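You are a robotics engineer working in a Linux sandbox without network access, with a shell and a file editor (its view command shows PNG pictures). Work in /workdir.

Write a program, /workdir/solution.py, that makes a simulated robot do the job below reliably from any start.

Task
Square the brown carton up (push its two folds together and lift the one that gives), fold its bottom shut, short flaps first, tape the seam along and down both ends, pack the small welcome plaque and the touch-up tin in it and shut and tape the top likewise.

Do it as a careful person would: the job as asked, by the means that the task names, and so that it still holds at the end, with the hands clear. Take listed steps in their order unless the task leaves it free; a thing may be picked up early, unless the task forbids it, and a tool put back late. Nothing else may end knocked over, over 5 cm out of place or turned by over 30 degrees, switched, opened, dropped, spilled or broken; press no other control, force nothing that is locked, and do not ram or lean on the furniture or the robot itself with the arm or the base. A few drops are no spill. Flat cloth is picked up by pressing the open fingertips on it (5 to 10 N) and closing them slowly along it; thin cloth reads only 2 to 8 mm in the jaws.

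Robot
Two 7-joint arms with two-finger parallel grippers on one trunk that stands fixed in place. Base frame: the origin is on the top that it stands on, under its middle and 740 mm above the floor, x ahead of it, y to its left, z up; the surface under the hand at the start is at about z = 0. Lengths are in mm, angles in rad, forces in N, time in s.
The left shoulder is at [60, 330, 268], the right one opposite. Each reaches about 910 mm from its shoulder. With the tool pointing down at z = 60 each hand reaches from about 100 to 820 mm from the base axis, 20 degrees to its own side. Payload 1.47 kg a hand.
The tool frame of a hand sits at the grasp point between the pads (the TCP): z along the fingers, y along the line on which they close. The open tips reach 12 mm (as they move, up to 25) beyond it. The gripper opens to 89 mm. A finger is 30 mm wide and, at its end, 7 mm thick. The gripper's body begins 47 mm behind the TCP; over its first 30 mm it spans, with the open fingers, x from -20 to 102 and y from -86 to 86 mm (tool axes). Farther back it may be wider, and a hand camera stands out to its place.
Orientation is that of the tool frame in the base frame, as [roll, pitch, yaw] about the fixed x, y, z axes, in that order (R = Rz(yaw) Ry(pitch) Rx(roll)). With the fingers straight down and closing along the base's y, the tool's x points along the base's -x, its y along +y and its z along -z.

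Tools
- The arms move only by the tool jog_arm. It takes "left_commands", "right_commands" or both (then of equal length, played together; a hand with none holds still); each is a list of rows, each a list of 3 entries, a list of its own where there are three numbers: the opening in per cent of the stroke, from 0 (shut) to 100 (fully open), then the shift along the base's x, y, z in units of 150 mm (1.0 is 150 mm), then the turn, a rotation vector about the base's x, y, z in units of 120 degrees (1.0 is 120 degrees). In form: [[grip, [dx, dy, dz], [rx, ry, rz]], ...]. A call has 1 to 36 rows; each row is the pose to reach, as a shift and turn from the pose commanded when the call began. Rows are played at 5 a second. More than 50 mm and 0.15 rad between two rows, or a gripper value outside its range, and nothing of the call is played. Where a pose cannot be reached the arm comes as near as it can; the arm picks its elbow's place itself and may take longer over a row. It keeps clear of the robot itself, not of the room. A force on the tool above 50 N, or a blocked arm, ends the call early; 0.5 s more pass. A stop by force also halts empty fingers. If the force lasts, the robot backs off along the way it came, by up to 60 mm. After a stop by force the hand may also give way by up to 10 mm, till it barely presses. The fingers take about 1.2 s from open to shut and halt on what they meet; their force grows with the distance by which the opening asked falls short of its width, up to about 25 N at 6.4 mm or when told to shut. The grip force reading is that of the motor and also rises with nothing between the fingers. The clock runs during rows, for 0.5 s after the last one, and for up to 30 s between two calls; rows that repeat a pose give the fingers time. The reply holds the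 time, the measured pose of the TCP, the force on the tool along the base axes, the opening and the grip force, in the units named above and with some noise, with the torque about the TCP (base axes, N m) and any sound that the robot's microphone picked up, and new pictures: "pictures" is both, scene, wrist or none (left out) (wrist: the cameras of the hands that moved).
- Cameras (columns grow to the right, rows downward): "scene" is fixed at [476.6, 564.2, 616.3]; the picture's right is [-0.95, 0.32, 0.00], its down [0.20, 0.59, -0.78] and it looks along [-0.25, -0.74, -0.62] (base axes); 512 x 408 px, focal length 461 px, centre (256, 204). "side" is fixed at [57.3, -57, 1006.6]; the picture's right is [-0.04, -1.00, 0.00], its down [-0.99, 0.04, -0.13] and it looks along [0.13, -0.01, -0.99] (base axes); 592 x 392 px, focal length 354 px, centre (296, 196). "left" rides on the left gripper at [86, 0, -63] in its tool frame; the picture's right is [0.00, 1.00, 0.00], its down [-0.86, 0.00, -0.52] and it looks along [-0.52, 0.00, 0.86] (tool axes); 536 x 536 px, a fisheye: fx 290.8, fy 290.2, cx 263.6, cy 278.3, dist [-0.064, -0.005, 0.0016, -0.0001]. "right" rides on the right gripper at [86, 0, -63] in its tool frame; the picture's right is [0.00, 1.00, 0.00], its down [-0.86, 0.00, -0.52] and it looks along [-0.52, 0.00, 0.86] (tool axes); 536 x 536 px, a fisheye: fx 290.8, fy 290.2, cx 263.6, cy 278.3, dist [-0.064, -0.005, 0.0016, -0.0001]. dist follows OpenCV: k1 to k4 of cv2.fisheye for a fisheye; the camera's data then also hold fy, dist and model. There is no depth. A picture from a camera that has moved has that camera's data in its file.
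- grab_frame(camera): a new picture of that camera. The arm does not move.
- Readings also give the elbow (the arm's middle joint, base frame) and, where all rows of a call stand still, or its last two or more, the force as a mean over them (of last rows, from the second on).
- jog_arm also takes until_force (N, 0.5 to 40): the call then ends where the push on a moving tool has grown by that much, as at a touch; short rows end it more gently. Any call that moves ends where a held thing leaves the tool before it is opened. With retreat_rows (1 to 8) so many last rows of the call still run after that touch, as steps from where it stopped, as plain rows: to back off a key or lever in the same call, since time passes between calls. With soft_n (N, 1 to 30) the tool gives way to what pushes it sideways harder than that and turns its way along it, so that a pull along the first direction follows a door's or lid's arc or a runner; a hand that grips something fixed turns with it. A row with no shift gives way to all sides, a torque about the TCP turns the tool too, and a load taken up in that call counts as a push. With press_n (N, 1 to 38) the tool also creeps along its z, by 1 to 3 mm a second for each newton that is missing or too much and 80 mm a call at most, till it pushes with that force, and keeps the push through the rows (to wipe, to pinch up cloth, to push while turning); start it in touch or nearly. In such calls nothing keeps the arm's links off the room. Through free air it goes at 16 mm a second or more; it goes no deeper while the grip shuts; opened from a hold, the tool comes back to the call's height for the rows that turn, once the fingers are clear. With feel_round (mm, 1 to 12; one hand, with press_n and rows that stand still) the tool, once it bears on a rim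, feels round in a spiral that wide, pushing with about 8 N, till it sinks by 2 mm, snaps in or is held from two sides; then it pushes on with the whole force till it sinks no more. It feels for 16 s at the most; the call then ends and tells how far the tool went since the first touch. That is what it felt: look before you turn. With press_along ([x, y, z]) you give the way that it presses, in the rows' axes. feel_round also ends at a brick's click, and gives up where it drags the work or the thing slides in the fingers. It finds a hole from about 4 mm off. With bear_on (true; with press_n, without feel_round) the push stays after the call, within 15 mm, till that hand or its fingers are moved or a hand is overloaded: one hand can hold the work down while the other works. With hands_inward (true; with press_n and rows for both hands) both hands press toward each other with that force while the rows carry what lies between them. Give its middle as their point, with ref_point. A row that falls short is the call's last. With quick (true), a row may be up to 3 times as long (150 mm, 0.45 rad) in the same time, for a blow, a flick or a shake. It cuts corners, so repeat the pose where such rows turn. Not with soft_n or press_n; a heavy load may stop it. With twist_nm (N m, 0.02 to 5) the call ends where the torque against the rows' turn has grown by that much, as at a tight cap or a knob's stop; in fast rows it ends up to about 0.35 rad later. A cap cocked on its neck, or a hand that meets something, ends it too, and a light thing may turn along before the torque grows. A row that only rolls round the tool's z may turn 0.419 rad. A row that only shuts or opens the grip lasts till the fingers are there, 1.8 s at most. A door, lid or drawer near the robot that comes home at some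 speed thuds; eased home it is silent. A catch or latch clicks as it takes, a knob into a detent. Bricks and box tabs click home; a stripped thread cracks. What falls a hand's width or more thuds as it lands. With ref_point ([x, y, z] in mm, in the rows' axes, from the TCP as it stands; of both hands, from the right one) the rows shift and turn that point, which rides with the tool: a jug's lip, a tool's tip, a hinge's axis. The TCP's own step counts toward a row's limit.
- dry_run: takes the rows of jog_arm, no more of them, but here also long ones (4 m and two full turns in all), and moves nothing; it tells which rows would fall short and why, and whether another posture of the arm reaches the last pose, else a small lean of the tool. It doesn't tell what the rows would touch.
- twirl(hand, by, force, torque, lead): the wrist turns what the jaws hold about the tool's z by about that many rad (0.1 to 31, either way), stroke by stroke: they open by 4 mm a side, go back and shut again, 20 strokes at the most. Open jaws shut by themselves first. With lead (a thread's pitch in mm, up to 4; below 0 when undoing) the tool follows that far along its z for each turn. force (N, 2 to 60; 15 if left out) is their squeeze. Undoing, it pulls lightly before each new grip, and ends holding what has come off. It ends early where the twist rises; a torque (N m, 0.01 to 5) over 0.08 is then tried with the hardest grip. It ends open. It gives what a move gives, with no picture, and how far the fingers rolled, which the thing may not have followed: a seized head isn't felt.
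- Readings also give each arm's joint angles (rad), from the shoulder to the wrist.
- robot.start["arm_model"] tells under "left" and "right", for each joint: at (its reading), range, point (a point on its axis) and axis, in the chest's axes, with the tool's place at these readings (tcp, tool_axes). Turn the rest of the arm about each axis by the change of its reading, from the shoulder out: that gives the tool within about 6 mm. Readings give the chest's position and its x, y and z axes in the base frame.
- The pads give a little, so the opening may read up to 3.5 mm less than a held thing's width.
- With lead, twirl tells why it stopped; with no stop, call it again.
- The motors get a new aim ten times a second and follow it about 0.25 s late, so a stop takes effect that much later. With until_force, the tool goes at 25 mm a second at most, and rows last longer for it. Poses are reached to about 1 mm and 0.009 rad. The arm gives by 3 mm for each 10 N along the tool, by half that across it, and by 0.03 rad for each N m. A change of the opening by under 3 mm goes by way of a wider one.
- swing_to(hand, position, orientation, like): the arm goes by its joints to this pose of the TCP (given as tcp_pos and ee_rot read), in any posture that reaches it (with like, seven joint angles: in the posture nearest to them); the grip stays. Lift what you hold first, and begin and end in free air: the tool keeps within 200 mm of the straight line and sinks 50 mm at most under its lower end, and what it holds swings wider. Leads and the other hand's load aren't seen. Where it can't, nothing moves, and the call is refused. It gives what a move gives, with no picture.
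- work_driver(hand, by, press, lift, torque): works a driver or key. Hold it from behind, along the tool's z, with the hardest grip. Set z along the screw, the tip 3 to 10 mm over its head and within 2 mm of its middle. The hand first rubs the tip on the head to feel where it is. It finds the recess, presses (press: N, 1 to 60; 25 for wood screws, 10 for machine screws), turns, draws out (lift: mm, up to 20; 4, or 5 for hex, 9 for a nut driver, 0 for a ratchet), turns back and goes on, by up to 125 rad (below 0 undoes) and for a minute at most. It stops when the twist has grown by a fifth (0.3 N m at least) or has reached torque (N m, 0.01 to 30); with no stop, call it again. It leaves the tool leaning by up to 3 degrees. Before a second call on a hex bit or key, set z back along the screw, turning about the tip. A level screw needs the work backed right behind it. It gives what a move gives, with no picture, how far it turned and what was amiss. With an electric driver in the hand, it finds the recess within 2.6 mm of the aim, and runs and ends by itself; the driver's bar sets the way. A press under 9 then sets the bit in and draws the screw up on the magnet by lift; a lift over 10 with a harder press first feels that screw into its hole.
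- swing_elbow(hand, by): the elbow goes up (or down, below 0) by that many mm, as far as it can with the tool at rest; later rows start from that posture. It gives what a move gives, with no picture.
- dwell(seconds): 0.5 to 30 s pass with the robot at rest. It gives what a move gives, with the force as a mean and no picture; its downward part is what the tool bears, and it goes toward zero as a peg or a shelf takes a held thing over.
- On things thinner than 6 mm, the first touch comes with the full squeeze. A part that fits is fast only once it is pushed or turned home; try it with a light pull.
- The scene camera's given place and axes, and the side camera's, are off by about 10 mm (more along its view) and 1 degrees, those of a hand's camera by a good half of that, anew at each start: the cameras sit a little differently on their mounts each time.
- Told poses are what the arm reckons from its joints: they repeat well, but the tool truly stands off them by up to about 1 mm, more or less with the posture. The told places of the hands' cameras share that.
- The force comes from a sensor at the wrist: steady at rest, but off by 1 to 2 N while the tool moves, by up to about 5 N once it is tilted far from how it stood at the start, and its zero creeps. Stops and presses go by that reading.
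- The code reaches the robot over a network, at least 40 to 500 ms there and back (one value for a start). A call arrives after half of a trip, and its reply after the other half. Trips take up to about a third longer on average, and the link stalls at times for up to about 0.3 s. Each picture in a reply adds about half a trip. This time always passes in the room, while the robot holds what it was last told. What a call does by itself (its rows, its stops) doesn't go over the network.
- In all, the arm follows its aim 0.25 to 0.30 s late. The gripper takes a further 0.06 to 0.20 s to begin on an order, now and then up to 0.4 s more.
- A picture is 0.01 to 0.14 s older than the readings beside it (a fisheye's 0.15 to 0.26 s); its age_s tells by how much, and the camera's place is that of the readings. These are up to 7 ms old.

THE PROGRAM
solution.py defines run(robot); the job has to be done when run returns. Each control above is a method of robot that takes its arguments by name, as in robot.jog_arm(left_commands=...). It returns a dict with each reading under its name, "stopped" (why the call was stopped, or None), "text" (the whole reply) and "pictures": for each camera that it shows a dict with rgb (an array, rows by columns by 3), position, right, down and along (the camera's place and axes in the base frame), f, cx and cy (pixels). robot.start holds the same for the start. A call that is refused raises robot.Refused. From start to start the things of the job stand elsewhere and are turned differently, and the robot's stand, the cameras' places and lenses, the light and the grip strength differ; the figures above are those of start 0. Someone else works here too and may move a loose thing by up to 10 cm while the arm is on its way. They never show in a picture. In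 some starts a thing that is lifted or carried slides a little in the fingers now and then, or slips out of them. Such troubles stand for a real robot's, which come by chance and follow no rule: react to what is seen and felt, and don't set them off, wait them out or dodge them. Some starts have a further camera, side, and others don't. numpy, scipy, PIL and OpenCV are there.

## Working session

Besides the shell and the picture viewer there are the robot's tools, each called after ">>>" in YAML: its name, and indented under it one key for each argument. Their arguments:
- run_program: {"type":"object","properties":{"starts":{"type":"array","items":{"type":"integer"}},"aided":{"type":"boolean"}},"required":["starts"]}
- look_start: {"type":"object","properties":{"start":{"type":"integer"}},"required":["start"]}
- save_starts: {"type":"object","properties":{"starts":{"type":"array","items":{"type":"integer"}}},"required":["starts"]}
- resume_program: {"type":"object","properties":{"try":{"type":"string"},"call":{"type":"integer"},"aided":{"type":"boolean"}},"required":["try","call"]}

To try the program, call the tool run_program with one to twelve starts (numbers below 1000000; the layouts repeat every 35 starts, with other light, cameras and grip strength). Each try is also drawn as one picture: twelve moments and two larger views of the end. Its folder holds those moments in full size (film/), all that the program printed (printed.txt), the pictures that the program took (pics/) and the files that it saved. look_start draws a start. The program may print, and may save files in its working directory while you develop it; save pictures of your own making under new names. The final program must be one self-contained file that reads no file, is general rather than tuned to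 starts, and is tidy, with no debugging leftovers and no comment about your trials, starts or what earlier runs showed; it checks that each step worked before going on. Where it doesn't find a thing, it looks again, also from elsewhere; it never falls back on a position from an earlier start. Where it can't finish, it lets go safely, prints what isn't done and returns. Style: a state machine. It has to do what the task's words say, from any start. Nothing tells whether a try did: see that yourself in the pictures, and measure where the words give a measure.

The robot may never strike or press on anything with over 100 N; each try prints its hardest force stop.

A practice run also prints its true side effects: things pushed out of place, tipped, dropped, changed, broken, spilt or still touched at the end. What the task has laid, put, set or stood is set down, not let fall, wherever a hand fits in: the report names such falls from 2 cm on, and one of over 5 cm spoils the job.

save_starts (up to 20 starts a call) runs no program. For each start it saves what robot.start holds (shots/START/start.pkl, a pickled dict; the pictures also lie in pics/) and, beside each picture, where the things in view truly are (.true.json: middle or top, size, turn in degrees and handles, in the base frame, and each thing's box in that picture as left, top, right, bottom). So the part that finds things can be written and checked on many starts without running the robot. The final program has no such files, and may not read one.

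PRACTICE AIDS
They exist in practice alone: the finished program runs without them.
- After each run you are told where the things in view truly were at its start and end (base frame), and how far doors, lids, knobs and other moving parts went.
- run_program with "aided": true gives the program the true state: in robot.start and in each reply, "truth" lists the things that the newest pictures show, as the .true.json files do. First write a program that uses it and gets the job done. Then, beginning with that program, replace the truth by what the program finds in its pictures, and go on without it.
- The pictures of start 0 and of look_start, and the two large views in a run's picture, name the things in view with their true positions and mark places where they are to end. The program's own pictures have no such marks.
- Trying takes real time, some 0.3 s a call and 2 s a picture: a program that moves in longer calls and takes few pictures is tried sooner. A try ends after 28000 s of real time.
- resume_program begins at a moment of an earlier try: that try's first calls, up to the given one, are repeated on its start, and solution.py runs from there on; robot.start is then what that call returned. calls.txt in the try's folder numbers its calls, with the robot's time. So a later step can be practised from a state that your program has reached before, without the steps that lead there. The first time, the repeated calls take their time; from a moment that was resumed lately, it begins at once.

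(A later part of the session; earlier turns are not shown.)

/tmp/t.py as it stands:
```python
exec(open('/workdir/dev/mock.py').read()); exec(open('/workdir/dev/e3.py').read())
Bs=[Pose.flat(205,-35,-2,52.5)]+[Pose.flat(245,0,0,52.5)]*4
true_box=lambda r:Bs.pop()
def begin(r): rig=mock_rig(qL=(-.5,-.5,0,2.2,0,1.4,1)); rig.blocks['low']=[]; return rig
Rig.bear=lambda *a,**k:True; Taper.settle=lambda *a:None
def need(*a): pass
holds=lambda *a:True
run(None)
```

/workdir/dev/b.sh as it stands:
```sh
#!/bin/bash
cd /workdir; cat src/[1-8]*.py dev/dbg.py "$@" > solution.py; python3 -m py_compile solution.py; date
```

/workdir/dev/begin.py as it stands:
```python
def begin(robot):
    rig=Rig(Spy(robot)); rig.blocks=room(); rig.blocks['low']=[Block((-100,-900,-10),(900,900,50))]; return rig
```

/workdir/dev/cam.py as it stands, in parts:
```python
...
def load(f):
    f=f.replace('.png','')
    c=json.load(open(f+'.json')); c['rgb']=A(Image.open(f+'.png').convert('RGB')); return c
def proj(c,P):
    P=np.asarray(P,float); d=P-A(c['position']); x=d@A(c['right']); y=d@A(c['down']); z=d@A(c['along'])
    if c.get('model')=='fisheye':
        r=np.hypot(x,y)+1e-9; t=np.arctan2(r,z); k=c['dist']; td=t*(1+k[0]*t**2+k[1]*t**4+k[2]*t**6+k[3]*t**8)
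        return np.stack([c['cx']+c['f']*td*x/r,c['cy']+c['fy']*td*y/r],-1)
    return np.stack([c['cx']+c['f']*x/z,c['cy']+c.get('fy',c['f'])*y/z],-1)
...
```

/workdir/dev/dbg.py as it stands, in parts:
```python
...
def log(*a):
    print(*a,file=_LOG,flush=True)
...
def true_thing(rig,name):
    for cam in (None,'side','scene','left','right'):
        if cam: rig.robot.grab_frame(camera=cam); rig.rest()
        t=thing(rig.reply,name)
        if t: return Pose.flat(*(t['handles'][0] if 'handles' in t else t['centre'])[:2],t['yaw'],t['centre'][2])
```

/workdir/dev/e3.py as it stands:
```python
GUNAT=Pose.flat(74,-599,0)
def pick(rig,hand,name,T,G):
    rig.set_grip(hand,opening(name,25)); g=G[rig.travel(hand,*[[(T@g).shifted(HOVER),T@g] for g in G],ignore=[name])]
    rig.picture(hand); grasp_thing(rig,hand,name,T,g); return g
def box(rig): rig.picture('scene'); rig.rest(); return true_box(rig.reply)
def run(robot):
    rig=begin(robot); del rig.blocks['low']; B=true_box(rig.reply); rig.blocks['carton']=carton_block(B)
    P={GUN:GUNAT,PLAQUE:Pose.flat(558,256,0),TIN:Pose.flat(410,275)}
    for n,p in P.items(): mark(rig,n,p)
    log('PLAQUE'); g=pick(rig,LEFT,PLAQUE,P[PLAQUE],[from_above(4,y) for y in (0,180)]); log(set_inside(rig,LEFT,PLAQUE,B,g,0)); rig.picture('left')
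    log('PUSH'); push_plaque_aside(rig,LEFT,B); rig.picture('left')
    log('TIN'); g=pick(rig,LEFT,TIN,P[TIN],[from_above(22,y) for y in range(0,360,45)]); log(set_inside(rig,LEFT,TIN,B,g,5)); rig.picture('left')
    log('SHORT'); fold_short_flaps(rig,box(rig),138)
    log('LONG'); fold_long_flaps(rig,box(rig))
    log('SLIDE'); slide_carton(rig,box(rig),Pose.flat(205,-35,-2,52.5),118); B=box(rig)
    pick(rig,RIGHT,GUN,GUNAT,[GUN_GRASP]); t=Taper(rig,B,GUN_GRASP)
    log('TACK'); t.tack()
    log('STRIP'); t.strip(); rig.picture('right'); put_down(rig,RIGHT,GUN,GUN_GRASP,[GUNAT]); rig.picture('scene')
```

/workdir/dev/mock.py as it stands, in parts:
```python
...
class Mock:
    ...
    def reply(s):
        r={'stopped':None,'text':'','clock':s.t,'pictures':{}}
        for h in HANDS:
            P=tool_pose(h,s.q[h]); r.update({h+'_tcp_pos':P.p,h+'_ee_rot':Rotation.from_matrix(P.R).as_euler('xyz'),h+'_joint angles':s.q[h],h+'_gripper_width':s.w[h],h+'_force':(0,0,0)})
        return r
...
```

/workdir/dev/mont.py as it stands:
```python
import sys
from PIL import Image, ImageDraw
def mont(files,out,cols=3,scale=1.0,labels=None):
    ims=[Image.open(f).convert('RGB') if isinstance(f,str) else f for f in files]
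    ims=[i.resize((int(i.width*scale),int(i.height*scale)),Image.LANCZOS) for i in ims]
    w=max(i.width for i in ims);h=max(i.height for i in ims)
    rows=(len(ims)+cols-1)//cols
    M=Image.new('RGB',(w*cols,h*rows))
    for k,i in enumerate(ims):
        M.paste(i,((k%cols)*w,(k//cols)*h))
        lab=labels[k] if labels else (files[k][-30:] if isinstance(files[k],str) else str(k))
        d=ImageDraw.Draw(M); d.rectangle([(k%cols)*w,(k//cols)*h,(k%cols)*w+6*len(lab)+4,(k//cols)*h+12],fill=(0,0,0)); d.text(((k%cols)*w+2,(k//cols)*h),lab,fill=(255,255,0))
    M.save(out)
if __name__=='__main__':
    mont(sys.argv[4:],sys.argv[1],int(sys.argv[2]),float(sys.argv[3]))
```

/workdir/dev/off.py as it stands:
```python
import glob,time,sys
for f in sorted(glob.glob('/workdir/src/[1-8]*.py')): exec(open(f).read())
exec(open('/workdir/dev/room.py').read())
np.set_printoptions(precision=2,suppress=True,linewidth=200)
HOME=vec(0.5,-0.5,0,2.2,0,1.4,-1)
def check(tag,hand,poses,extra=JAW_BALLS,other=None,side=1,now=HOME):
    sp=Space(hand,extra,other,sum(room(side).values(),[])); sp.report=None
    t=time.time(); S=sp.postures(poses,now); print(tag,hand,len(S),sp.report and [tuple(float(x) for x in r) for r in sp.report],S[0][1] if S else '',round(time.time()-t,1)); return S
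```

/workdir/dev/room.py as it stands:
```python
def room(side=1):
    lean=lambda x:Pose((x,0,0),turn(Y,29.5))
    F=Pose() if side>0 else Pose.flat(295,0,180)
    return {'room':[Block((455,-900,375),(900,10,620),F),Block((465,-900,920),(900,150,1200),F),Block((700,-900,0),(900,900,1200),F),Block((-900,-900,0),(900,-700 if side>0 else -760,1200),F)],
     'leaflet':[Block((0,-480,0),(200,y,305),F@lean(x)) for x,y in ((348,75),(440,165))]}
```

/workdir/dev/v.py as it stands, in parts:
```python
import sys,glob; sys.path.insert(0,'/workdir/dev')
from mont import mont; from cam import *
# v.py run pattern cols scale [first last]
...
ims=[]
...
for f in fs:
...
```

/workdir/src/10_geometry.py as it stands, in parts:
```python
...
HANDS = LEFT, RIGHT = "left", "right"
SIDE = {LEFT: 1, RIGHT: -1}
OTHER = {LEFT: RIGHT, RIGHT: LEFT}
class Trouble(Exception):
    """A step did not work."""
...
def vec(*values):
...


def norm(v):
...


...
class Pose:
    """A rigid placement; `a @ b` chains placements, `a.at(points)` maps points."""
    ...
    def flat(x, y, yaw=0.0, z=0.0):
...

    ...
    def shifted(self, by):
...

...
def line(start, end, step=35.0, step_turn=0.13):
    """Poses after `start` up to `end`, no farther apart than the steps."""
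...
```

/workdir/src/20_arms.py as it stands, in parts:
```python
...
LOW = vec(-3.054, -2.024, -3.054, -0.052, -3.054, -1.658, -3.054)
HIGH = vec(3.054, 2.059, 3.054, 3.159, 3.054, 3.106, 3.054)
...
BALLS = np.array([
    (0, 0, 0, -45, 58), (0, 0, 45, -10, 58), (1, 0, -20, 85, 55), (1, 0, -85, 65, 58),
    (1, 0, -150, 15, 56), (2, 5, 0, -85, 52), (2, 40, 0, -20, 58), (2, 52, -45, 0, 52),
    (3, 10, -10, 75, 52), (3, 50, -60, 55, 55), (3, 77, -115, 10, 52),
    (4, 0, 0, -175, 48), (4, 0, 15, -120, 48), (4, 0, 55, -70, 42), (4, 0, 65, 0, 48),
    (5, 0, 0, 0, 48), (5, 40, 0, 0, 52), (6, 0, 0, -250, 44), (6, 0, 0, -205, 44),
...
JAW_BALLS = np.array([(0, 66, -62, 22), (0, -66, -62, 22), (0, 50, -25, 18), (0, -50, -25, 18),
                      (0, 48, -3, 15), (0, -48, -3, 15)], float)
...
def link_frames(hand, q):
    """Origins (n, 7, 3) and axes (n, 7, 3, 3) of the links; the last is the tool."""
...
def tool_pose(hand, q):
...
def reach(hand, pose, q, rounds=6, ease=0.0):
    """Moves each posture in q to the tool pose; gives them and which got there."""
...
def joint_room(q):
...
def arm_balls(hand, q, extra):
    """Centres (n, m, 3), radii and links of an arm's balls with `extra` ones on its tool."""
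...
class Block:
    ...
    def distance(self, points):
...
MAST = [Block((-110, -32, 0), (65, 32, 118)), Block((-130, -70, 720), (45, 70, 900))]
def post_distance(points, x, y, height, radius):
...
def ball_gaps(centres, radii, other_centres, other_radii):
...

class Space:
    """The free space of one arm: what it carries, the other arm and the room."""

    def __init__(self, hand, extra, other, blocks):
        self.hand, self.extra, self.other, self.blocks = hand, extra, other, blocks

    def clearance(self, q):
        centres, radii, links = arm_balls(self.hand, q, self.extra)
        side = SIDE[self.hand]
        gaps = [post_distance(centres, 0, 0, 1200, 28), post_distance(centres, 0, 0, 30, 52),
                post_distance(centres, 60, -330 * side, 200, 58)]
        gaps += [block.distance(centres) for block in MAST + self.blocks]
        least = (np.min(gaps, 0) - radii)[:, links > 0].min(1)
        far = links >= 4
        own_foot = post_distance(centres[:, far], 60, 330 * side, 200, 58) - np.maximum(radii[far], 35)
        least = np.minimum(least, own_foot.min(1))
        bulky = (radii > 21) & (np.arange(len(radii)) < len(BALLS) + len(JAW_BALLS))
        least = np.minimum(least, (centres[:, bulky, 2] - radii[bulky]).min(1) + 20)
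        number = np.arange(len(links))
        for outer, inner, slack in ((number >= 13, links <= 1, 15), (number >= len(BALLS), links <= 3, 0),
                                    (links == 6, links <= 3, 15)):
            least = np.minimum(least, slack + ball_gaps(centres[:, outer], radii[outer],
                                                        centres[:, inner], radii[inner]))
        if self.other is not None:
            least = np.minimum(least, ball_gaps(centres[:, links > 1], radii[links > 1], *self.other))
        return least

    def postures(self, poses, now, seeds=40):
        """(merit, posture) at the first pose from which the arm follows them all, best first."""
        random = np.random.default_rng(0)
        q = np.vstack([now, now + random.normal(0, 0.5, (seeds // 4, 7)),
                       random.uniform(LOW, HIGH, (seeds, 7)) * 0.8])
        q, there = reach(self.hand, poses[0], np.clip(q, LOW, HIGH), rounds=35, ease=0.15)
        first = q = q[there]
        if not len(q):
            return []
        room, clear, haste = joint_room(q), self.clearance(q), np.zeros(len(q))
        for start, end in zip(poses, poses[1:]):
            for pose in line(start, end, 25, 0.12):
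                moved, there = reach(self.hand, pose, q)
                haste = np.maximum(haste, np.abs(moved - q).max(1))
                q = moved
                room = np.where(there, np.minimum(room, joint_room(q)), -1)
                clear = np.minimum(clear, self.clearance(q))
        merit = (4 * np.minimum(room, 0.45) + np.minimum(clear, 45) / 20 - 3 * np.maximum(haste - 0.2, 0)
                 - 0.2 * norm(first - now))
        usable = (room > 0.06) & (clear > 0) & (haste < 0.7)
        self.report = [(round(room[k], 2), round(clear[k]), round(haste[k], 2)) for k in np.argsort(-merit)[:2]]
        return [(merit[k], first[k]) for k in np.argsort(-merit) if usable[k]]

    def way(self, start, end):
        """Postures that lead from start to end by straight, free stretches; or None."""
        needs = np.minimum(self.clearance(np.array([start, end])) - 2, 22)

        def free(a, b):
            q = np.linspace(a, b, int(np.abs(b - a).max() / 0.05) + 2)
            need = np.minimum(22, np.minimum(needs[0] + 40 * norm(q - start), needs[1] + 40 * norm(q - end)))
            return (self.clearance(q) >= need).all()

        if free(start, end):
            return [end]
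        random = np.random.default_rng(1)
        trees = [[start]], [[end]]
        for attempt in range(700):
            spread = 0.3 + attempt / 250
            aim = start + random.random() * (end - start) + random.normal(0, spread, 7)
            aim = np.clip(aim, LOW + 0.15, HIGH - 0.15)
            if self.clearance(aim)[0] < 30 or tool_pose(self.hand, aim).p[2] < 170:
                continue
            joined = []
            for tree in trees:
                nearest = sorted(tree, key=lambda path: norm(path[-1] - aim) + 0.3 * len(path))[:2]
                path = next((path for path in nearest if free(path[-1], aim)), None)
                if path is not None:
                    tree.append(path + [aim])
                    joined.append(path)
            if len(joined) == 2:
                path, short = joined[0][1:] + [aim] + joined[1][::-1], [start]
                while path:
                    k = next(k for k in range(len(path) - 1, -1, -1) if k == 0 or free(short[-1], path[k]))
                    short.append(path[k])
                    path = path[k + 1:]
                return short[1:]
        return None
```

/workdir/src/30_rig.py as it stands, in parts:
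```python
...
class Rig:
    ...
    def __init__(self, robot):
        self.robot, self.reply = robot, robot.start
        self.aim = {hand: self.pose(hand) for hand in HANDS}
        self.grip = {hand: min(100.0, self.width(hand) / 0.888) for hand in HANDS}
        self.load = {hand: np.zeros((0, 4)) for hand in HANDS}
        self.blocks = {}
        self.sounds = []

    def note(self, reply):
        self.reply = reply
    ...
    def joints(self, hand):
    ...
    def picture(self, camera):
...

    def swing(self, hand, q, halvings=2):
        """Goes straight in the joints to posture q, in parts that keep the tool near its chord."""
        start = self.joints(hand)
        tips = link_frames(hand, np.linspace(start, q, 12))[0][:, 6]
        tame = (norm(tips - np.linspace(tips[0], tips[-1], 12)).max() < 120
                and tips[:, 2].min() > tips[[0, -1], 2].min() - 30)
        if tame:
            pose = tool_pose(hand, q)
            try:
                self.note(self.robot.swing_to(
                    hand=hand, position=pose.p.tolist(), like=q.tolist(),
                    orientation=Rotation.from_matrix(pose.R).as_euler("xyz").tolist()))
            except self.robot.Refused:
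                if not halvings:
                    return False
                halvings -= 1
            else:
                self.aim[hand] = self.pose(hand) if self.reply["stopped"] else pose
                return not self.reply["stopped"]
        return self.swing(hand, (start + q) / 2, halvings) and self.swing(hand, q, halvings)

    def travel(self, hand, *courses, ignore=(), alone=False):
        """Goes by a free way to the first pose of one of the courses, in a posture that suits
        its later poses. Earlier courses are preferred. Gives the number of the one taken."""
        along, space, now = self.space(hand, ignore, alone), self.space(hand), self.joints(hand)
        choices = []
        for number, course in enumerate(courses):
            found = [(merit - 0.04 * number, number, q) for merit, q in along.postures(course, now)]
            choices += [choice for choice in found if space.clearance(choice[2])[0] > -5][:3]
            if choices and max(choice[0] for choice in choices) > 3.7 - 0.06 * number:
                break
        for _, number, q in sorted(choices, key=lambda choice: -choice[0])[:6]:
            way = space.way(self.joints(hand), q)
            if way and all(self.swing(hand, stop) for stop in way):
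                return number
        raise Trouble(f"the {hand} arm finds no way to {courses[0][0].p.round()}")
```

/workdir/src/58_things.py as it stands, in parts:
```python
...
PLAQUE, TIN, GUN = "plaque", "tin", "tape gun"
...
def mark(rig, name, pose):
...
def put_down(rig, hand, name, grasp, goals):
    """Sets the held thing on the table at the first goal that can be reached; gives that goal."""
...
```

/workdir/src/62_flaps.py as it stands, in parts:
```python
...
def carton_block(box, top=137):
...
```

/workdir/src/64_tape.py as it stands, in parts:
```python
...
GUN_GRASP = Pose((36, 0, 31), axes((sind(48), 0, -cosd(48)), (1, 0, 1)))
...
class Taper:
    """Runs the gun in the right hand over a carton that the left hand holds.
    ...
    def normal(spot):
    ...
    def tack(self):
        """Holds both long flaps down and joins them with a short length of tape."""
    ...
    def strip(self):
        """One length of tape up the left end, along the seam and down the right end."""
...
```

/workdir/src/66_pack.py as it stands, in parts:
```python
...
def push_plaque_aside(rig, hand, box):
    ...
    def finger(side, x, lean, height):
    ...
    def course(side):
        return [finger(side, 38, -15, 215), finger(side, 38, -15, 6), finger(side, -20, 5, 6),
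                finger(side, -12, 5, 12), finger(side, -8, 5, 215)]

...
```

View /tmp/a.png

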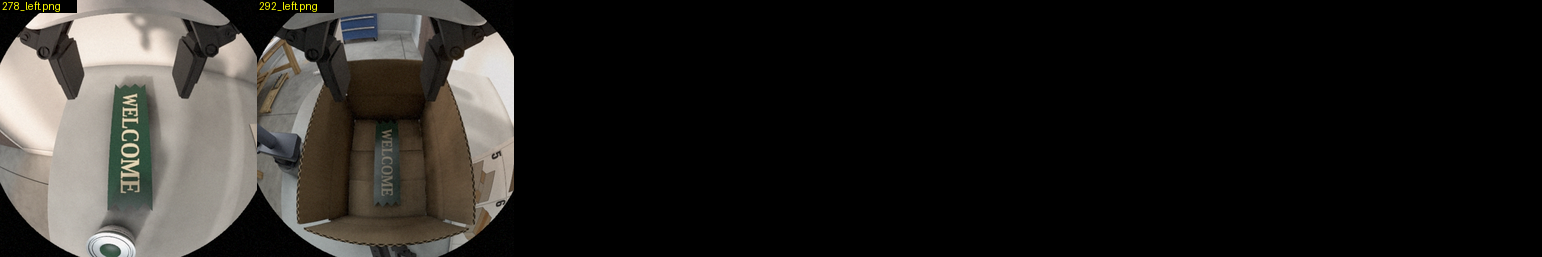

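```bash
cd /workdir && python3 - <<'E'
s=open('src/66_pack.py').read()
s=s.replace("finger(side, 38, -15, 215), finger(side, 38, -15, 6), finger(side, -20, 5, 6),\n                finger(side, -12, 5, 12), finger(side, -8, 5, 215)","finger(side, 47, -16, 215), finger(side, 47, -16, 7), finger(side, -17, 5, 7),\n                finger(side, -10, 5, 12), finger(side, -8, 5, 215)")
open('src/66_pack.py','w').write(s)
s=open('dev/e3.py').read()
s=s.replace("    log('PLAQUE');","    #").replace("PLAQUE:Pose.flat(558,256,0),","")
open('dev/e3.py','w').write(s)
E
dev/b.sh dev/room.py dev/begin.py dev/e3.py
```

```text
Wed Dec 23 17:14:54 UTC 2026
```

>>> resume_program:
  try: "040_start5"
  call: 241
  aided: true

```text
start 5: the program crashed; ended at 759 s after 94 calls; force stops 1, the hardest at 58 N; side effects: none; picture: runs/041_start5/film.png
truly, at the start (base frame, mm): brown carton middle [148.0, -137.0, 2.0], turned -90.0 degrees; small welcome plaque middle [69.0, 184.0, 10.0], turned -168.0 degrees; brown carton inside top [103.0, -137.0, 89.0], turned -90.0 degrees; touch-up tin middle [134.0, 91.0, 23.0], turned 104.0 degrees; carton leaflet middle [488.0, -222.0, 133.0], turned -90.0 degrees; brown carton back top flap middle [242.0, -307.0, 12.0], turned to 0.0 degrees (shut 90.0, open 0.0); brown carton left top flap middle [238.0, -102.0, 9.0], turned to 0.0 degrees (shut 90.0, open 0.0); brown carton front top flap middle [242.0, -137.0, 2.0], turned to 0.0 degrees (shut 90.0, open 0.0); red tape gun middle [168.0, -582.0, 29.0], turned 0.0 degrees; brown carton back wall middle [148.0, -307.0, 12.0], turned to 178.0 degrees (shut 90.0, open 0.0); brown carton left wall middle [148.0, -102.0, 9.0], turned to 2.0 degrees (shut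 90.0, open 0.0)
truly, at the end (base frame, mm): brown carton middle [292.0, -38.0, 53.0], turned -92.0 degrees; small welcome plaque middle [150.0, -26.0, 17.0], turned -92.0 degrees; brown carton inside top [205.0, -35.0, 8.0], turned -92.0 degrees; touch-up tin middle [210.0, -28.0, 27.0], turned -47.0 degrees; brown carton left top flap middle [207.0, 44.0, 102.0], turned to 86.7 degrees (shut 90.0, open 0.0); brown carton left wall middle [209.0, 87.0, 52.0], turned to 89.9 degrees (shut 90.0, open 0.0); brown carton left bottom flap middle [207.0, 44.0, 6.0], turned to 89.7 degrees (shut 90.0, open 0.0); brown carton front top flap middle [263.0, -37.0, 135.0], turned to 42.0 degrees (shut 90.0, open 0.0); brown carton back top flap middle [147.0, -33.0, 135.0], turned to 42.7 degrees (shut 90.0, open 0.0); brown carton back wall middle [118.0, -32.0, 52.0], turned to 90.1 degrees (shut 90.0, open 0.0); brown carton front bottom flap middle [248.0, -36.0, 2.0], turned to 90.0 degrees (shut 90.0, open 0.0); brown carton back bottom flap middle [161.0, -33.0, 2.0], turned to 90.0 degrees (shut 90.0, open 0.0); red tape gun middle [276.0, -641.0, 29.0], turned -10.0 degrees; brown carton right top flap middle [202.0, -113.0, 102.0], turned to 86.7 degrees (shut 90.0, open 0.0); brown carton right bottom flap middle [202.0, -113.0, 6.0], turned to 89.7 degrees (shut 90.0, open 0.0); brown carton right wall middle [201.0, -156.0, 52.0], turned to 89.9 degrees (shut 90.0, open 0.0)
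truly, parts that move: brown carton back top flap turns from 90 (shut) to 0 (open) degrees: 0 at the start, 0 to 54.1 on the way, 42.7 at the end; brown carton left top flap turns from 90 (shut) to 0 (open) degrees: 0 at the start, 0 to 136.2 on the way, 86.7 at the end; brown carton front top flap turns from 90 (shut) to 0 (open) degrees: 0 at the start, 0 to 62.1 on the way, 42 at the end; brown carton back wall turns from 90 (shut) to 0 (open) degrees: 178 at the start, 90.1 to 178 on the way, 90.1 at the end; brown carton left wall turns from 90 (shut) to 0 (open) degrees: 2 at the start, 2 to 89.9 on the way, 89.9 at the end; brown carton right wall turns from 90 (shut) to 0 (open) degrees: 89.9 at the start, 89.9 to 89.9 on the way, 89.9 at the end; brown carton right top flap turns from 90 (shut) to 0 (open) degrees: 0 at the start, 0 to 135.1 on the way, 86.7 at the end; brown carton right bottom flap turns from 90 (shut) to 0 (open) degrees: 89.9 at the start, 89.7 to 89.9 on the way, 89.7 at the end
Traceback (most recent call last):
  File "solution.py", line 958, in run
    pick(rig,RIGHT,GUN,GUNAT,[GUN_GRASP]); t=Taper(rig,B,GUN_GRASP)
    ~~~~^^^^^^^^^^^^^^^^^^^^^^^^^^^^^^^^^
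  File "solution.py", line 946, in pick
    rig.picture(hand); grasp_thing(rig,hand,name,T,g); return g
                       ~~~~~~~~~~~^^^^^^^^^^^^^^^^^^^
  File "solution.py", line 519, in grasp_thing
    need(down and holds(rig, hand, name), f"the {name} is not in the hand")
    ~~~~^^^^^^^^^^^^^^^^^^^^^^^^^^^^^^^^^^^^^^^^^^^^^^^^^^^^^^^^^^^^^^^^^^^
  File "solution.py", line 18, in need
    raise Trouble(complaint)
<run_path>.Trouble: the tape gun is not in the hand
```

```bash
cd /workdir && python3 dev/l.py | sed 's/W=90 bB=90 fB=90 lB=90 rB=90//' | cut -c1-170;  python3 dev/v.py - left,right,scene 5 .55
```

```text
17:19 041_start5 calls 330
PUSH
242 552.7 L[245,8,249]  K[245,-1,52] p-90 y-0
244 564.0 L[285,8,38] 
245 567.2 L[237,7,44] 
246 570.3 L[238,7,247] 
247 pic left 
TIN
248 572.9 L[239,7,247] w76 
251 pic left 
252 578.5 L[409,275,99] w76 
253 581.5 L[409,275,44] w76 
254 583.8 L[409,275,44] w50 
255 586.1 L[410,275,144] w50 
258 591.5 L[250,7,257] w50 
259 599.5 L[249,8,115] w50 
260 603.8 L[250,8,48] w50 
261 605.3 L[250,8,48] w60 
262 608.4 L[249,8,267] w60 
True
263 pic left 
SHORT
264 pic scene 
265 dwell 610.7 L[249,7,267] w60 R[250,-176,73] w44 
266 612.8 L[249,7,267] R[250,-176,72] 
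270 swing_to REFUSED it found no way there; nothing moved
271 swing_to REFUSED it found no way there; nothing moved
272 swing_to REFUSED it found no way there; nothing moved
272 swing_to REFUSED it found no way there; nothing moved
273 swing_to REFUSED it found no way there; nothing moved
279 647.1 L[245,68,118] F[-1.3,1.4,5.0] R[244,-70,118] F[-0.3,-0.8,4.6]  lT=103 rT=103 K[245,-1,52] p-90 y-0
280 649.9 L[245,73,90] F[-1.4,-1.2,4.1] R[244,-74,90] F[-0.2,2.6,2.1]  lT=136 rT=135 K[245,-1,52] p-90 y-0
281 652.3 L[244,89,166] R[245,-90,166]  lT=71 rT=70 K[244,-1,52] p-90 y-0
282 653.8 L[245,89,246] R[244,-89,246] 
LONG
283 pic scene 
284 dwell 655.6 L[245,89,246] R[244,-90,245] 
285 657.9 L[245,89,246] w40 R[244,-90,245] w89 
291 670.7 L[332,101,166] w40 
292 672.6 L[332,102,166] w4 
293 674.1 R[206,-1,159] w89 
294 676.4 R[207,-1,107] F[0.1,0.6,2.3] w89  lT=95 rT=94 K[244,-1,52] p-90 y-0
295 681.4 L[275,102,134] F[-0.8,-1.2,3.0] w4  fT=61 lT=95 rT=94 K[244,-1,52] p-90 y-0
296 683.1 R[206,-1,239] w89  fT=62 lT=88 rT=88 K[244,-1,52] p-90 y-0
297 685.4 R[206,-1,239] 
299 692.2 R[131,0,187] 
300 696.5 R[203,0,166] F[-3.6,-2.8,5.6]  bT=54 fT=62 lT=88 rT=88 K[247,0,52] p-90 y1
301 700.1 R[296,-1,216]  bT=43 fT=62 lT=88 rT=88 K[245,-1,52] p-90 y0
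302 701.8 R[286,0,162]  bT=43 fT=62 lT=88 rT=88 K[244,-1,52] p-90 y0
303 703.3 L[275,102,132] w14  bT=43 fT=58 lT=88 rT=88 K[244,-1,52] p-90 y0
304 705.6 L[275,174,133] w14 
305 708.7 R[295,0,216]  bT=43 fT=42 lT=87 rT=87 K[244,-1,52] p-90 y0
SLIDE
306 pic scene 
307 dwell 710.5 L[275,174,133] w14 R[295,0,215] 
308 712.8 L[275,174,133] w89 R[295,0,215] w88 
309 swing 715.2 L[334,205,27] F[-2.1,-1.1,2.1] w89 !! stopped (left hand): the force on the tool passed its limit at 58 N (the readings are from after the stop); the comm
316 731.2 L[244,167,79] F[-1.6,-0.5,0.8] w89 R[244,-169,80] w88 
317 733.3 L[244,142,78] F[-0.6,6.2,1.0] w89 R[245,-143,79] F[-1.0,-6.1,1.0] w89 
318 736.0 L[209,108,79] F[0.0,8.0,0.4] w89 R[200,-177,79] F[0.0,-6.9,1.3] w89  bT=43 fT=42 lT=87 rT=87 K[205,-34,53] p-90 y-2
319 737.8 L[210,133,79] w89 R[199,-203,79] w88  bT=43 fT=42 lT=87 rT=87 K[205,-35,52] p-90 y-2
320 740.1 L[212,143,149] w89 R[199,-213,150] w88 
321 pic scene 
322 dwell 741.9 L[212,143,149] w89 R[199,-213,150] w88 
323 743.8 R[199,-213,150] w48 
327 pic right 
328 754.5 R[110,-600,86] w48 
329 756.8 R[109,-599,60] F[-0.9,1.1,2.1] w49 !! stopped in row 2 (right hand): touch
330 759.1 R[110,-600,159] w48 
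/workdir/runs/041_start5 8
```

View /tmp/a.png

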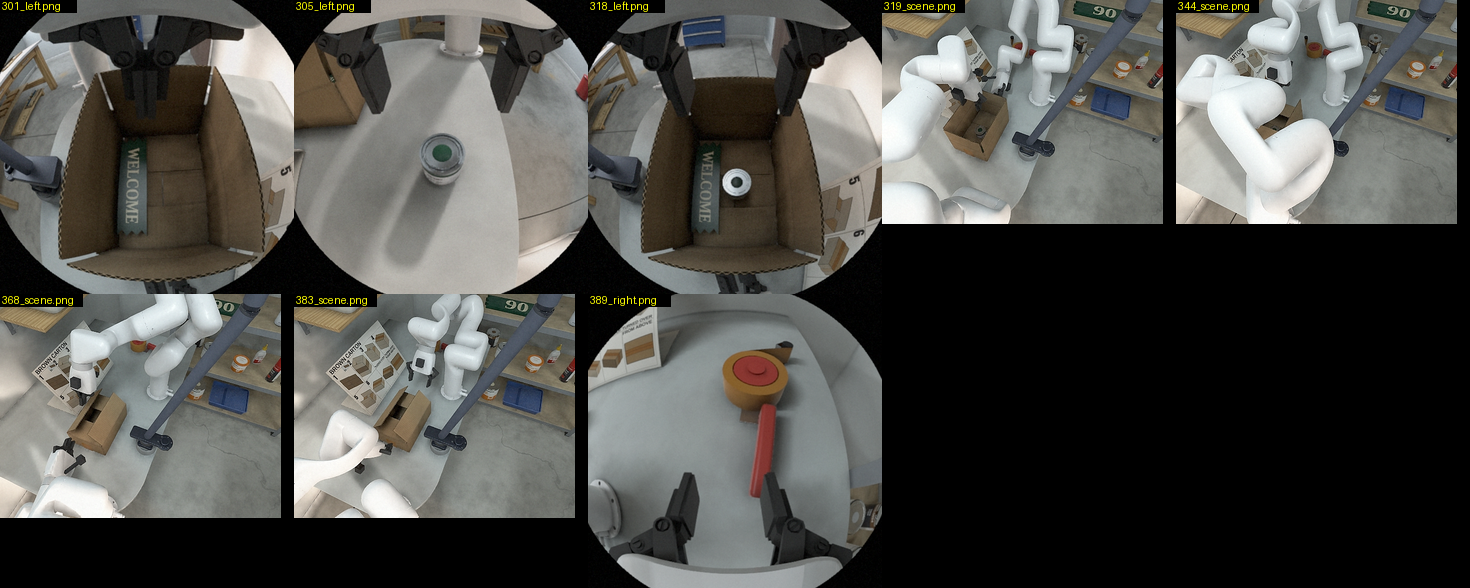

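```bash
cd /workdir && cat > /tmp/sw.py <<'E'
exec(open('/workdir/dev/off.py').read())
import re
for run in sorted(glob.glob('/workdir/runs/0[234]*')):
    q={}
    try: lines=open(run+'/log.txt').readlines()
    except: continue
    for l in lines:
        if '##' not in l or not l[0].isdigit(): continue
        head,tail=l.split('##'); a=[eval(x) for x in re.findall(r'\[[^\]]*\]',tail)]; Q=[vec(*x) for x in a if len(x)==7]
        def info(h,e):
            if h not in q: return None
            P=np.linspace(q[h],e,30); o=None
            if OTHER[h] in q: c,r,_=arm_balls(OTHER[h],q[OTHER[h]],JAW_BALLS); o=(c,r)
            c,r,_=arm_balls(h,P,JAW_BALLS); t=link_frames(h,P)[0][:,6]
            return f"{h} dq {np.abs(e-q[h]).max():.1f} self {Space(h,JAW_BALLS,None,[]).clearance(P).min():.0f} arms {ball_gaps(c,r,*o).min() if o else 999:.0f} low {(c[:,:,2]-r).min():.0f} dev {norm(t-np.linspace(t[0],t[-1],30)).max():.0f} sink {t[[0,-1],2].min()-t[:,2].min():.0f} room {joint_room(P).min():.2f} len {norm(np.diff(t,axis=0)).sum():.0f} {t[0].round()} {t[-1].round()}"
        if 'REFUSED' in l:
            if Q: h=tail.split()[0]; print(run[-10:-7],l.split()[0],'REF',head.split('REFUSED')[1][:22],info(h,Q[0]),q.get(h),Q[0])
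            continue
        hs=[h for h in HANDS if f' {h[0].upper()}[' in head]
        tm=float(l.split()[2])
        if ' swing ' in head and len(hs)==1 and hs[0] in q:
            h=hs[0]; dq=np.abs(Q[0]-q[h]).max(); t=link_frames(h,np.linspace(q[h],Q[0],30))[0][:,6]
            print('T',round(dq,2),round(norm(np.diff(t,axis=0)).sum()),round(tm-last,1),file=sys.stderr)
            if '!!' in head: print(run[-10:-7],l.split()[0],'STOP',info(h,Q[0]))
        last=tm
        for h,x in zip(hs,Q): q[h]=x
E
python3 /tmp/sw.py 2>/tmp/T.txt | cut -c1-260 | tail -30; sort -k2 -n /tmp/T.txt | awk 'NR%6==0' | tr '\n' ';'
```

```text
039 30 REF  it found no way there left dq 1.4 self 75 arms 329 low 129 dev 31 sink 20 room 0.35 len 208 [470. 173. 273.] [330. 308. 294.] [ 1.   -0.35 -1.14  2.71  1.8   1.18  0.42] [ 0.48  0.46 -1.41  2.81  1.32  2.56  0.56]
039 36 STOP right dq 0.3 self 82 arms 402 low 40 dev 6 sink 0 room 0.57 len 100 [ 398. -568.  107.] [ 311. -549.   65.]
041 29 REF  it found no way there right dq 1.9 self 6 arms 255 low 6 dev 118 sink 0 room 0.15 len 540 [ 250. -175.   72.] [ -22. -195.  474.] [ 1.88 -0.56 -2.3   2.77  0.78  1.1  -1.89] [ 2.9   0.97 -2.9   2.33  0.77  2.96 -1.19]
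041 30 REF  it found no way there right dq 0.9 self 6 arms 250 low 165 dev 48 sink 0 room 0.15 len 347 [ 229. -185.  258.] [ -22. -195.  474.] [ 2.26  0.23 -2.48  2.55  0.78  2.05 -1.56] [ 2.9   0.97 -2.9   2.33  0.77  2.96 -1.19]
041 31 REF  it found no way there right dq 0.4 self 6 arms 249 low 165 dev 17 sink 0 room 0.15 len 195 [ 140. -163.  379.] [ -22. -195.  474.] [ 2.49  0.63 -2.62  2.43  0.77  2.54 -1.43] [ 2.9   0.97 -2.9   2.33  0.77  2.96 -1.19]
041 31 REF  it found no way there right dq 0.8 self 71 arms 72 low 165 dev 9 sink 0 room 0.15 len 185 [ 140. -163.  379.] [167.  12. 429.] [ 2.49  0.63 -2.62  2.43  0.77  2.54 -1.43] [ 2.9   0.01 -2.36  2.46  1.6   2.28 -1.77]
041 32 REF  it found no way there right dq 0.4 self 86 arms 72 low 165 dev 3 sink 0 room 0.15 len 92 [159. -74. 397.] [167.  12. 429.] [ 2.55  0.36 -2.36  2.44  1.2   2.47 -1.62] [ 2.9   0.01 -2.36  2.46  1.6   2.28 -1.77]
041 68 STOP left dq 0.9 self 38 arms 144 low 4 dev 25 sink 0 room 0.37 len 138 [275. 174. 133.] [334. 205.  27.]
T 0.16 61 1.9;T 0.28 100 1.6;T 0.32 192 2.3;T 0.4 465 1.7;T 0.41 470 2.4;T 0.47 181 1.7;T 0.52 349 1.6;T 0.54 331 1.6;T 0.64 241 2.0;T 0.67 92 2.1;T 0.72 242 2.0;T 0.75 180 2.1;T 0.77 241 2.0;T 0.79 268 2.0;T 0.84 229 3.5;T 0.88 222 2.0;T 0.94 485 2.3;T 1.0 367 2.2;T 1.06 198 2.2;T 1.08 392 2.6;T 1.16 289 2.5;T 1.2 482 2.5;T 1.29 219 2.6;T 1.32 410 2.7;T 1.41 147 2.6;T 1.52 212 2.9;T 1.62 321 2.8;T 1.8 216 3.1;T 2.01 536 3.5;T 2.06 471 3.8;T 5.1 849 6.9;
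```

```bash
cd /workdir && python3 - <<'E'
s=open('src/20_arms.py').read()
a=s.index('class Space')
s=s[:a]+'''class Space:
    """The free space of one arm: what it carries, the other arm and the room."""

    def __init__(self, hand, extra, other, blocks):
        self.hand, self.extra, self.other, self.blocks = hand, extra, other, blocks

    def gaps(self, q):
        """For each posture, the gaps to the table, to the arm itself and to each obstacle."""
        centres, radii, links = arm_balls(self.hand, q, self.extra)
        side, number, far = SIDE[self.hand], np.arange(len(links)), links >= 4
        table = (centres[:, links > 1, 2] - radii[links > 1]).min(1)
        itself = (post_distance(centres[:, far], 60, 330 * side, 200, 58) - np.maximum(radii[far], 35)).min(1)
        for outer, inner, slack in ((number >= 13, links <= 1, 15), (number >= len(BALLS), links <= 3, 0),
                                    (links == 6, links <= 3, 15)):
            itself = np.minimum(itself, slack + ball_gaps(centres[:, outer], radii[outer],
                                                          centres[:, inner], radii[inner]))
        distances = [post_distance(centres, 0, 0, 1200, 28), post_distance(centres, 0, 0, 30, 52),
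                     post_distance(centres, 60, -330 * side, 200, 58)]
        distances += [block.distance(centres) for block in MAST + self.blocks]
        gaps = [table, itself] + [(distance - radii)[:, links > 0].min(1) for distance in distances]
        if self.other is not None:
            gaps.append(ball_gaps(centres[:, links > 1], radii[links > 1], *self.other))
        return np.column_stack(gaps)

    def clearance(self, q):
        gaps = self.gaps(q)
        return np.minimum(gaps[:, 0] + 35, gaps[:, 1:].min(1))

    def postures(self, poses, now, seeds=40):
        """(merit, posture) at the first pose from which the arm follows them all, best first."""
        random = np.random.default_rng(0)
        q = np.vstack([now, now + random.normal(0, 0.5, (seeds // 4, 7)),
                       random.uniform(LOW, HIGH, (seeds, 7)) * 0.8])
        q, there = reach(self.hand, poses[0], np.clip(q, LOW, HIGH), rounds=35, ease=0.15)
        first = q = q[there]
        if not len(q):
            return []
        room, clear, haste = joint_room(q), self.clearance(q), np.zeros(len(q))
        for start, end in zip(poses, poses[1:]):
            for pose in line(start, end, 25, 0.12):
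                moved, there = reach(self.hand, pose, q)
                haste = np.maximum(haste, np.abs(moved - q).max(1))
                q = moved
                room = np.where(there, np.minimum(room, joint_room(q)), -1)
                clear = np.minimum(clear, self.clearance(q))
        merit = (4 * np.minimum(room, 0.45) + np.minimum(clear, 45) / 20 - 3 * np.maximum(haste - 0.2, 0)
                 - 0.2 * norm(first - now))
        usable = (room > 0.06) & (clear > 0) & (haste < 0.7)
        self.report = [(round(room[k], 2), round(clear[k]), round(haste[k], 2)) for k in np.argsort(-merit)[:2]]  # DEV
        return [(merit[k], first[k]) for k in np.argsort(-merit) if usable[k]]

    def raised(self, q):
        """Postures like q with the tool lifted, or drawn back and lifted."""
        pose = tool_pose(self.hand, q)
        tries = [reach(self.hand, pose.shifted(up * Z - back * pose.R[:, 2]), q, 12)
                 for up, back in ((70, 0), (50, 50), (160, 20))]
        return [moved[0] for moved, there in tries if there[0]]

    def way(self, start, end, random):
        """Postures that lead from start to end by straight, free stretches; or None."""
        given = self.gaps(np.array([start, end])) - 2
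        wanted = vec(80, 18, *[28] * (given.shape[1] - 2))

        def free(a, b):
            q = np.linspace(a, b, int(np.abs(b - a).max() / 0.06) + 2)
            eased = np.minimum(given[0] + 40 * norm(q - start)[:, None], given[1] + 40 * norm(q - end)[:, None])
            return (self.gaps(q) >= np.minimum(wanted, eased)).all()

        def shortened(path):
            short = [start]
            while path:
                k = next(k for k in range(len(path) - 1, -1, -1) if k == 0 or free(short[-1], path[k]))
                short.append(path[k])
                path = path[k + 1:]
            return short

        if free(start, end):
            return [end]
        trees, found = ([[start]], [[end]]), []
        aims = self.raised(start) + self.raised(end)
        for attempt in range(900):
            if len(found) > 3 or (found and attempt > 60):
                break
            if attempt < len(aims):
                aim = aims[attempt]
            else:
                aim = start + random.random() * (end - start) + random.normal(0, 0.3 + attempt / 300, 7)
                aim = np.clip(aim, LOW + 0.4, HIGH - 0.4)
                if (self.gaps(aim) < wanted).any():
                    continue
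            joined = []
            for tree in trees:
                nearest = sorted(tree, key=lambda path: norm(path[-1] - aim) + 0.3 * len(path))[:2]
                path = next((path for path in nearest if free(path[-1], aim)), None)
                if path is not None:
                    tree.append(path + [aim])
                    joined.append(path)
            if len(joined) == 2:
                found.append(shortened(joined[0][1:] + [aim] + joined[1][::-1]))
        if not found:
            return None
        return min(found, key=lambda path: norm(np.diff(path, axis=0)).sum() + 0.5 * len(path))[1:]


'''
open('src/20_arms.py','w').write(s)
s=open('src/30_rig.py').read()
s=s.replace('''                self.aim[hand] = self.pose(hand) if self.reply["stopped"] else pose
                return not self.reply["stopped"]
''','''                self.aim[hand] = pose
                if self.reply["stopped"]:
                    self.aim = {either: self.pose(either) for either in HANDS}
                    raise Trouble(f"the {hand} arm met something on its way")
                return True
''')
s=s.replace("space.way(self.joints(hand), q)","space.way(self.joints(hand), q, self.random)")
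s=s.replace("        self.sounds = []\n","        self.sounds = []\n        self.random = np.random.default_rng(1)\n")
s=s.replace("def swing(self, hand, q, halvings=2)","def swing(self, hand, q, halvings=1)")
open('src/30_rig.py','w').write(s)
s=open('dev/e3.py').read()
a=s.index("def run")
s=s[:a]+'''def run(robot):
    rig=begin(robot); del rig.blocks['low']; B=true_box(rig.reply); rig.blocks['carton']=carton_block(B,118)
    G=true_thing(rig,'red tape gun'); G.p[2]=0; mark(rig,GUN,G)
    pick(rig,RIGHT,GUN,G,[GUN_GRASP]); t=Taper(rig,B,GUN_GRASP)
    log('TACK'); t.tack()
    log('STRIP'); t.strip(); rig.picture('right'); put_down(rig,RIGHT,GUN,GUN_GRASP,[GUNAT]); rig.picture('scene')
'''
open('dev/e3.py','w').write(s)
E
sed -i 's/^Bs=.*/Bs=[Pose.flat(205,-35,-2,52.5)]; true_thing=lambda r,n:Pose.flat(180,-640,-10)/' /tmp/t.py; time python3 /tmp/t.py; dev/b.sh dev/room.py dev/begin.py dev/e3.py
```

```text
   no posture right [(np.float64(0.36), -4, np.float64(0.1)), (np.float64(0.36), -4, np.float64(0.1))]
      0 [ 215. -646.  131.] (0.38, -4.0) alone (0.38, -4.0)
      1 [ 215. -646.   31.] (0.44, -4.0) alone (0.44, -4.0)
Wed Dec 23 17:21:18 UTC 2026Traceback (most recent call last):
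  File "/tmp/t.py", line 8, in <module>
    run(None)
    ~~~^^^^^^
  File "<string>", line 9, in run
  File "<string>", line 3, in pick
  File "<string>", line 154, in travel
Trouble: the right arm finds no way to [ 215. -646.  131.]

real	0m0.825s
user	0m0.700s
sys	0m0.112s
```

```bash
cd /workdir && cat dev/cam.py dev/mont.py | head -60; python3 - <<'E'
import sys; sys.path.insert(0,'dev')
from mont import mont; from PIL import Image
S=[1,3,5,8,12,16,20,27,31]
mont([Image.open(f'shots/{s}/pics/000_side.png') for s in S],'/tmp/a.png',3,.85,[str(s) for s in S])
E
```

```text
import numpy as np, json, cv2
from PIL import Image
A=np.array
def load(f):
    f=f.replace('.png','')
    c=json.load(open(f+'.json')); c['rgb']=A(Image.open(f+'.png').convert('RGB')); return c
def proj(c,P):
    P=np.asarray(P,float); d=P-A(c['position']); x=d@A(c['right']); y=d@A(c['down']); z=d@A(c['along'])
    if c.get('model')=='fisheye':
        r=np.hypot(x,y)+1e-9; t=np.arctan2(r,z); k=c['dist']; td=t*(1+k[0]*t**2+k[1]*t**4+k[2]*t**6+k[3]*t**8)
        return np.stack([c['cx']+c['f']*td*x/r,c['cy']+c['fy']*td*y/r],-1)
    return np.stack([c['cx']+c['f']*x/z,c['cy']+c.get('fy',c['f'])*y/z],-1)
def ray(c,uv):
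    x=(uv[0]-c['cx'])/c['f']; y=(uv[1]-c['cy'])/c.get('fy',c['f'])
    if c.get('model')=='fisheye':
        td=np.hypot(x,y); t=td; k=c['dist']
        for _ in range(20): t=td/(1+k[0]*t**2+k[1]*t**4+k[2]*t**6+k[3]*t**8)
        v=A([np.sin(t)*x/td,np.sin(t)*y/td,np.cos(t)])
    else: v=A([x,y,1.]); v/=np.linalg.norm(v)
    return A(c['position']),v[0]*A(c['right'])+v[1]*A(c['down'])+v[2]*A(c['along'])
def tri(obs):
    M=np.zeros((3,3));b=np.zeros(3)
    for c,uv in obs:
        o,d=ray(c,uv); Q=np.eye(3)-np.outer(d,d); M+=Q;b+=Q@o
    p=np.linalg.solve(M,b); return p,[np.linalg.norm(proj(c,p)-uv) for c,uv in obs]
def ortho(c,o,ex,ey,xr,yr,s=3,grid=20):
    xs=np.arange(xr[0],xr[1],1/s); ys=np.arange(yr[1],yr[0],-1/s)
    X,Y=np.meshgrid(xs,ys); P=A(o,float)+X[...,None]*A(ex)+Y[...,None]*A(ey)
    uv=proj(c,P).astype(np.float32); im=cv2.remap(c['rgb'],uv[...,0],uv[...,1],cv2.INTER_CUBIC)
    if grid:
        ov=im.copy()
        for x in range(int(np.ceil(xr[0]/grid))*grid,int(xr[1]),grid):
            u=int((x-xr[0])*s); cv2.line(ov,(u,0),(u,im.shape[0]),(0,255,255),1); cv2.putText(im,str(x),(u+1,22),0,0.35,(255,255,0)); cv2.putText(ov,str(x),(u+1,22),0,0.35,(255,255,0))
        for y in range(int(np.ceil(yr[0]/grid))*grid,int(yr[1]),grid):
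            v=int((yr[1]-y)*s); cv2.line(ov,(0,v),(im.shape[1],v),(0,255,255),1); cv2.putText(im,str(y),(1,v-1),0,0.35,(255,255,0)); cv2.putText(ov,str(y),(1,v-1),0,0.35,(255,255,0))
        im=cv2.addWeighted(im,.8,ov,.2,0)
    return Image.fromarray(im)
import sys
from PIL import Image, ImageDraw
def mont(files,out,cols=3,scale=1.0,labels=None):
    ims=[Image.open(f).convert('RGB') if isinstance(f,str) else f for f in files]
    ims=[i.resize((int(i.width*scale),int(i.height*scale)),Image.LANCZOS) for i in ims]
    w=max(i.width for i in ims);h=max(i.height for i in ims)
    rows=(len(ims)+cols-1)//cols
    M=Image.new('RGB',(w*cols,h*rows))
    for k,i in enumerate(ims):
        M.paste(i,((k%cols)*w,(k//cols)*h))
        lab=labels[k] if labels else (files[k][-30:] if isinstance(files[k],str) else str(k))
        d=ImageDraw.Draw(M); d.rectangle([(k%cols)*w,(k//cols)*h,(k%cols)*w+6*len(lab)+4,(k//cols)*h+12],fill=(0,0,0)); d.text(((k%cols)*w+2,(k//cols)*h),lab,fill=(255,255,0))
    M.save(out)
if __name__=='__main__':
    mont(sys.argv[4:],sys.argv[1],int(sys.argv[2]),float(sys.argv[3]))
```

View /tmp/a.png

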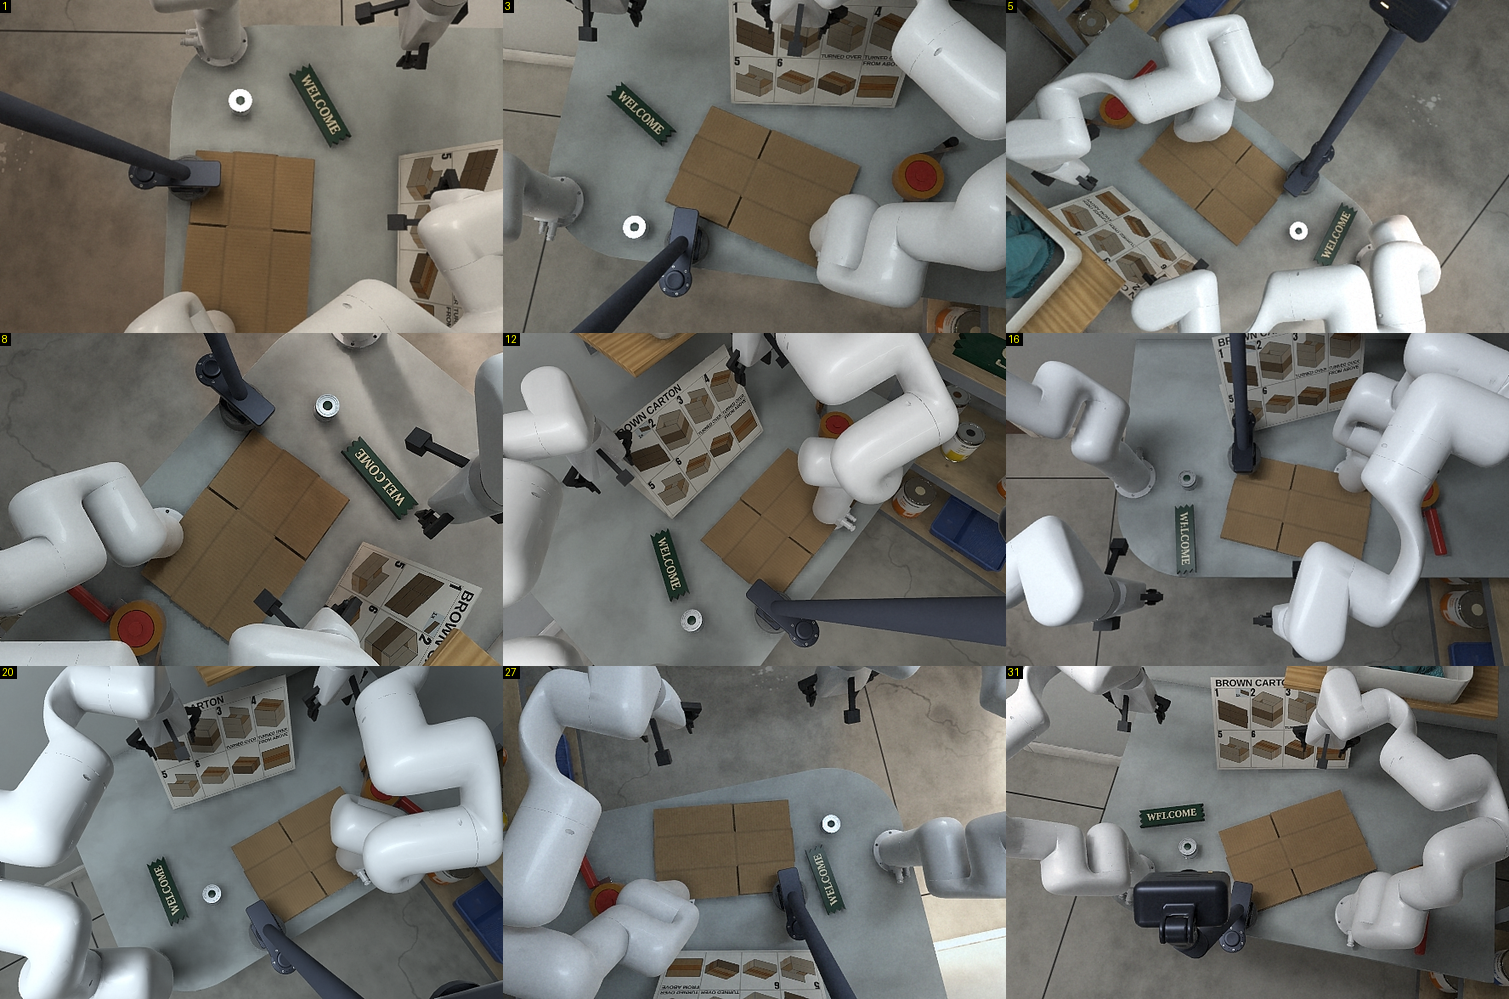

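```bash
cd /workdir && sed -i 's/Block((-900,-900,0),(900,-700 if side>0 else -760,1200),F)/Block((-900,-900,0),(0,-690,1200),F),Block((-900,-1200,0),(900,-830,1200),F)/' dev/room.py && python3 /tmp/t.py; dev/b.sh dev/room.py dev/begin.py dev/e3.py; python3 - <<'E'
import sys; sys.path.insert(0,'dev')
from mont import mont; from cam import *
ims=[]
s=.125
ys=np.arange(750,-1050,-1/s); xs=np.arange(900,-450,-1/s); Yy,Xx=np.meshgrid(ys,xs); P=np.stack([Xx,Yy,0*Xx],-1)
for k in range(35):
    out=np.zeros(P.shape,np.uint8)
    for n in ('left','right','side','scene'):
        c=load(f'shots/{k}/pics/000_{n}.png'); uv=proj(c,P).astype(np.float32); im=cv2.remap(cv2.blur(c['rgb'],(3,3)),uv[...,0],uv[...,1],1)
        ok=(im.sum(-1)>0)&((P-A(c['position']))@A(c['along'])>0); out[ok]=im[ok]
    for x in (0,500): cv2.line(out,(0,int((900-x)*s)),(999,int((900-x)*s)),(255,0,0))
    for y in (-500,0,400): cv2.line(out,(int((750-y)*s),0),(int((750-y)*s),999),(255,0,0))
    ims.append(Image.fromarray(out))
mont(ims,'/tmp/a.png',7,1,[str(s) for s in range(35)])
E
```

```text
TACK
STRIP
   27 strip:106/hold:67 left [135.   8. 187.] room 0.14 clear 16 arms 134 
   28 strip:106/hold:68 left [135.   8. 131.] room 0.12 clear 16 arms 135 
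   42 run:11/strip:117 left [135.   8. 220.] room 0.12 clear 16 arms 161 
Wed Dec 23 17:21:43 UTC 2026
```

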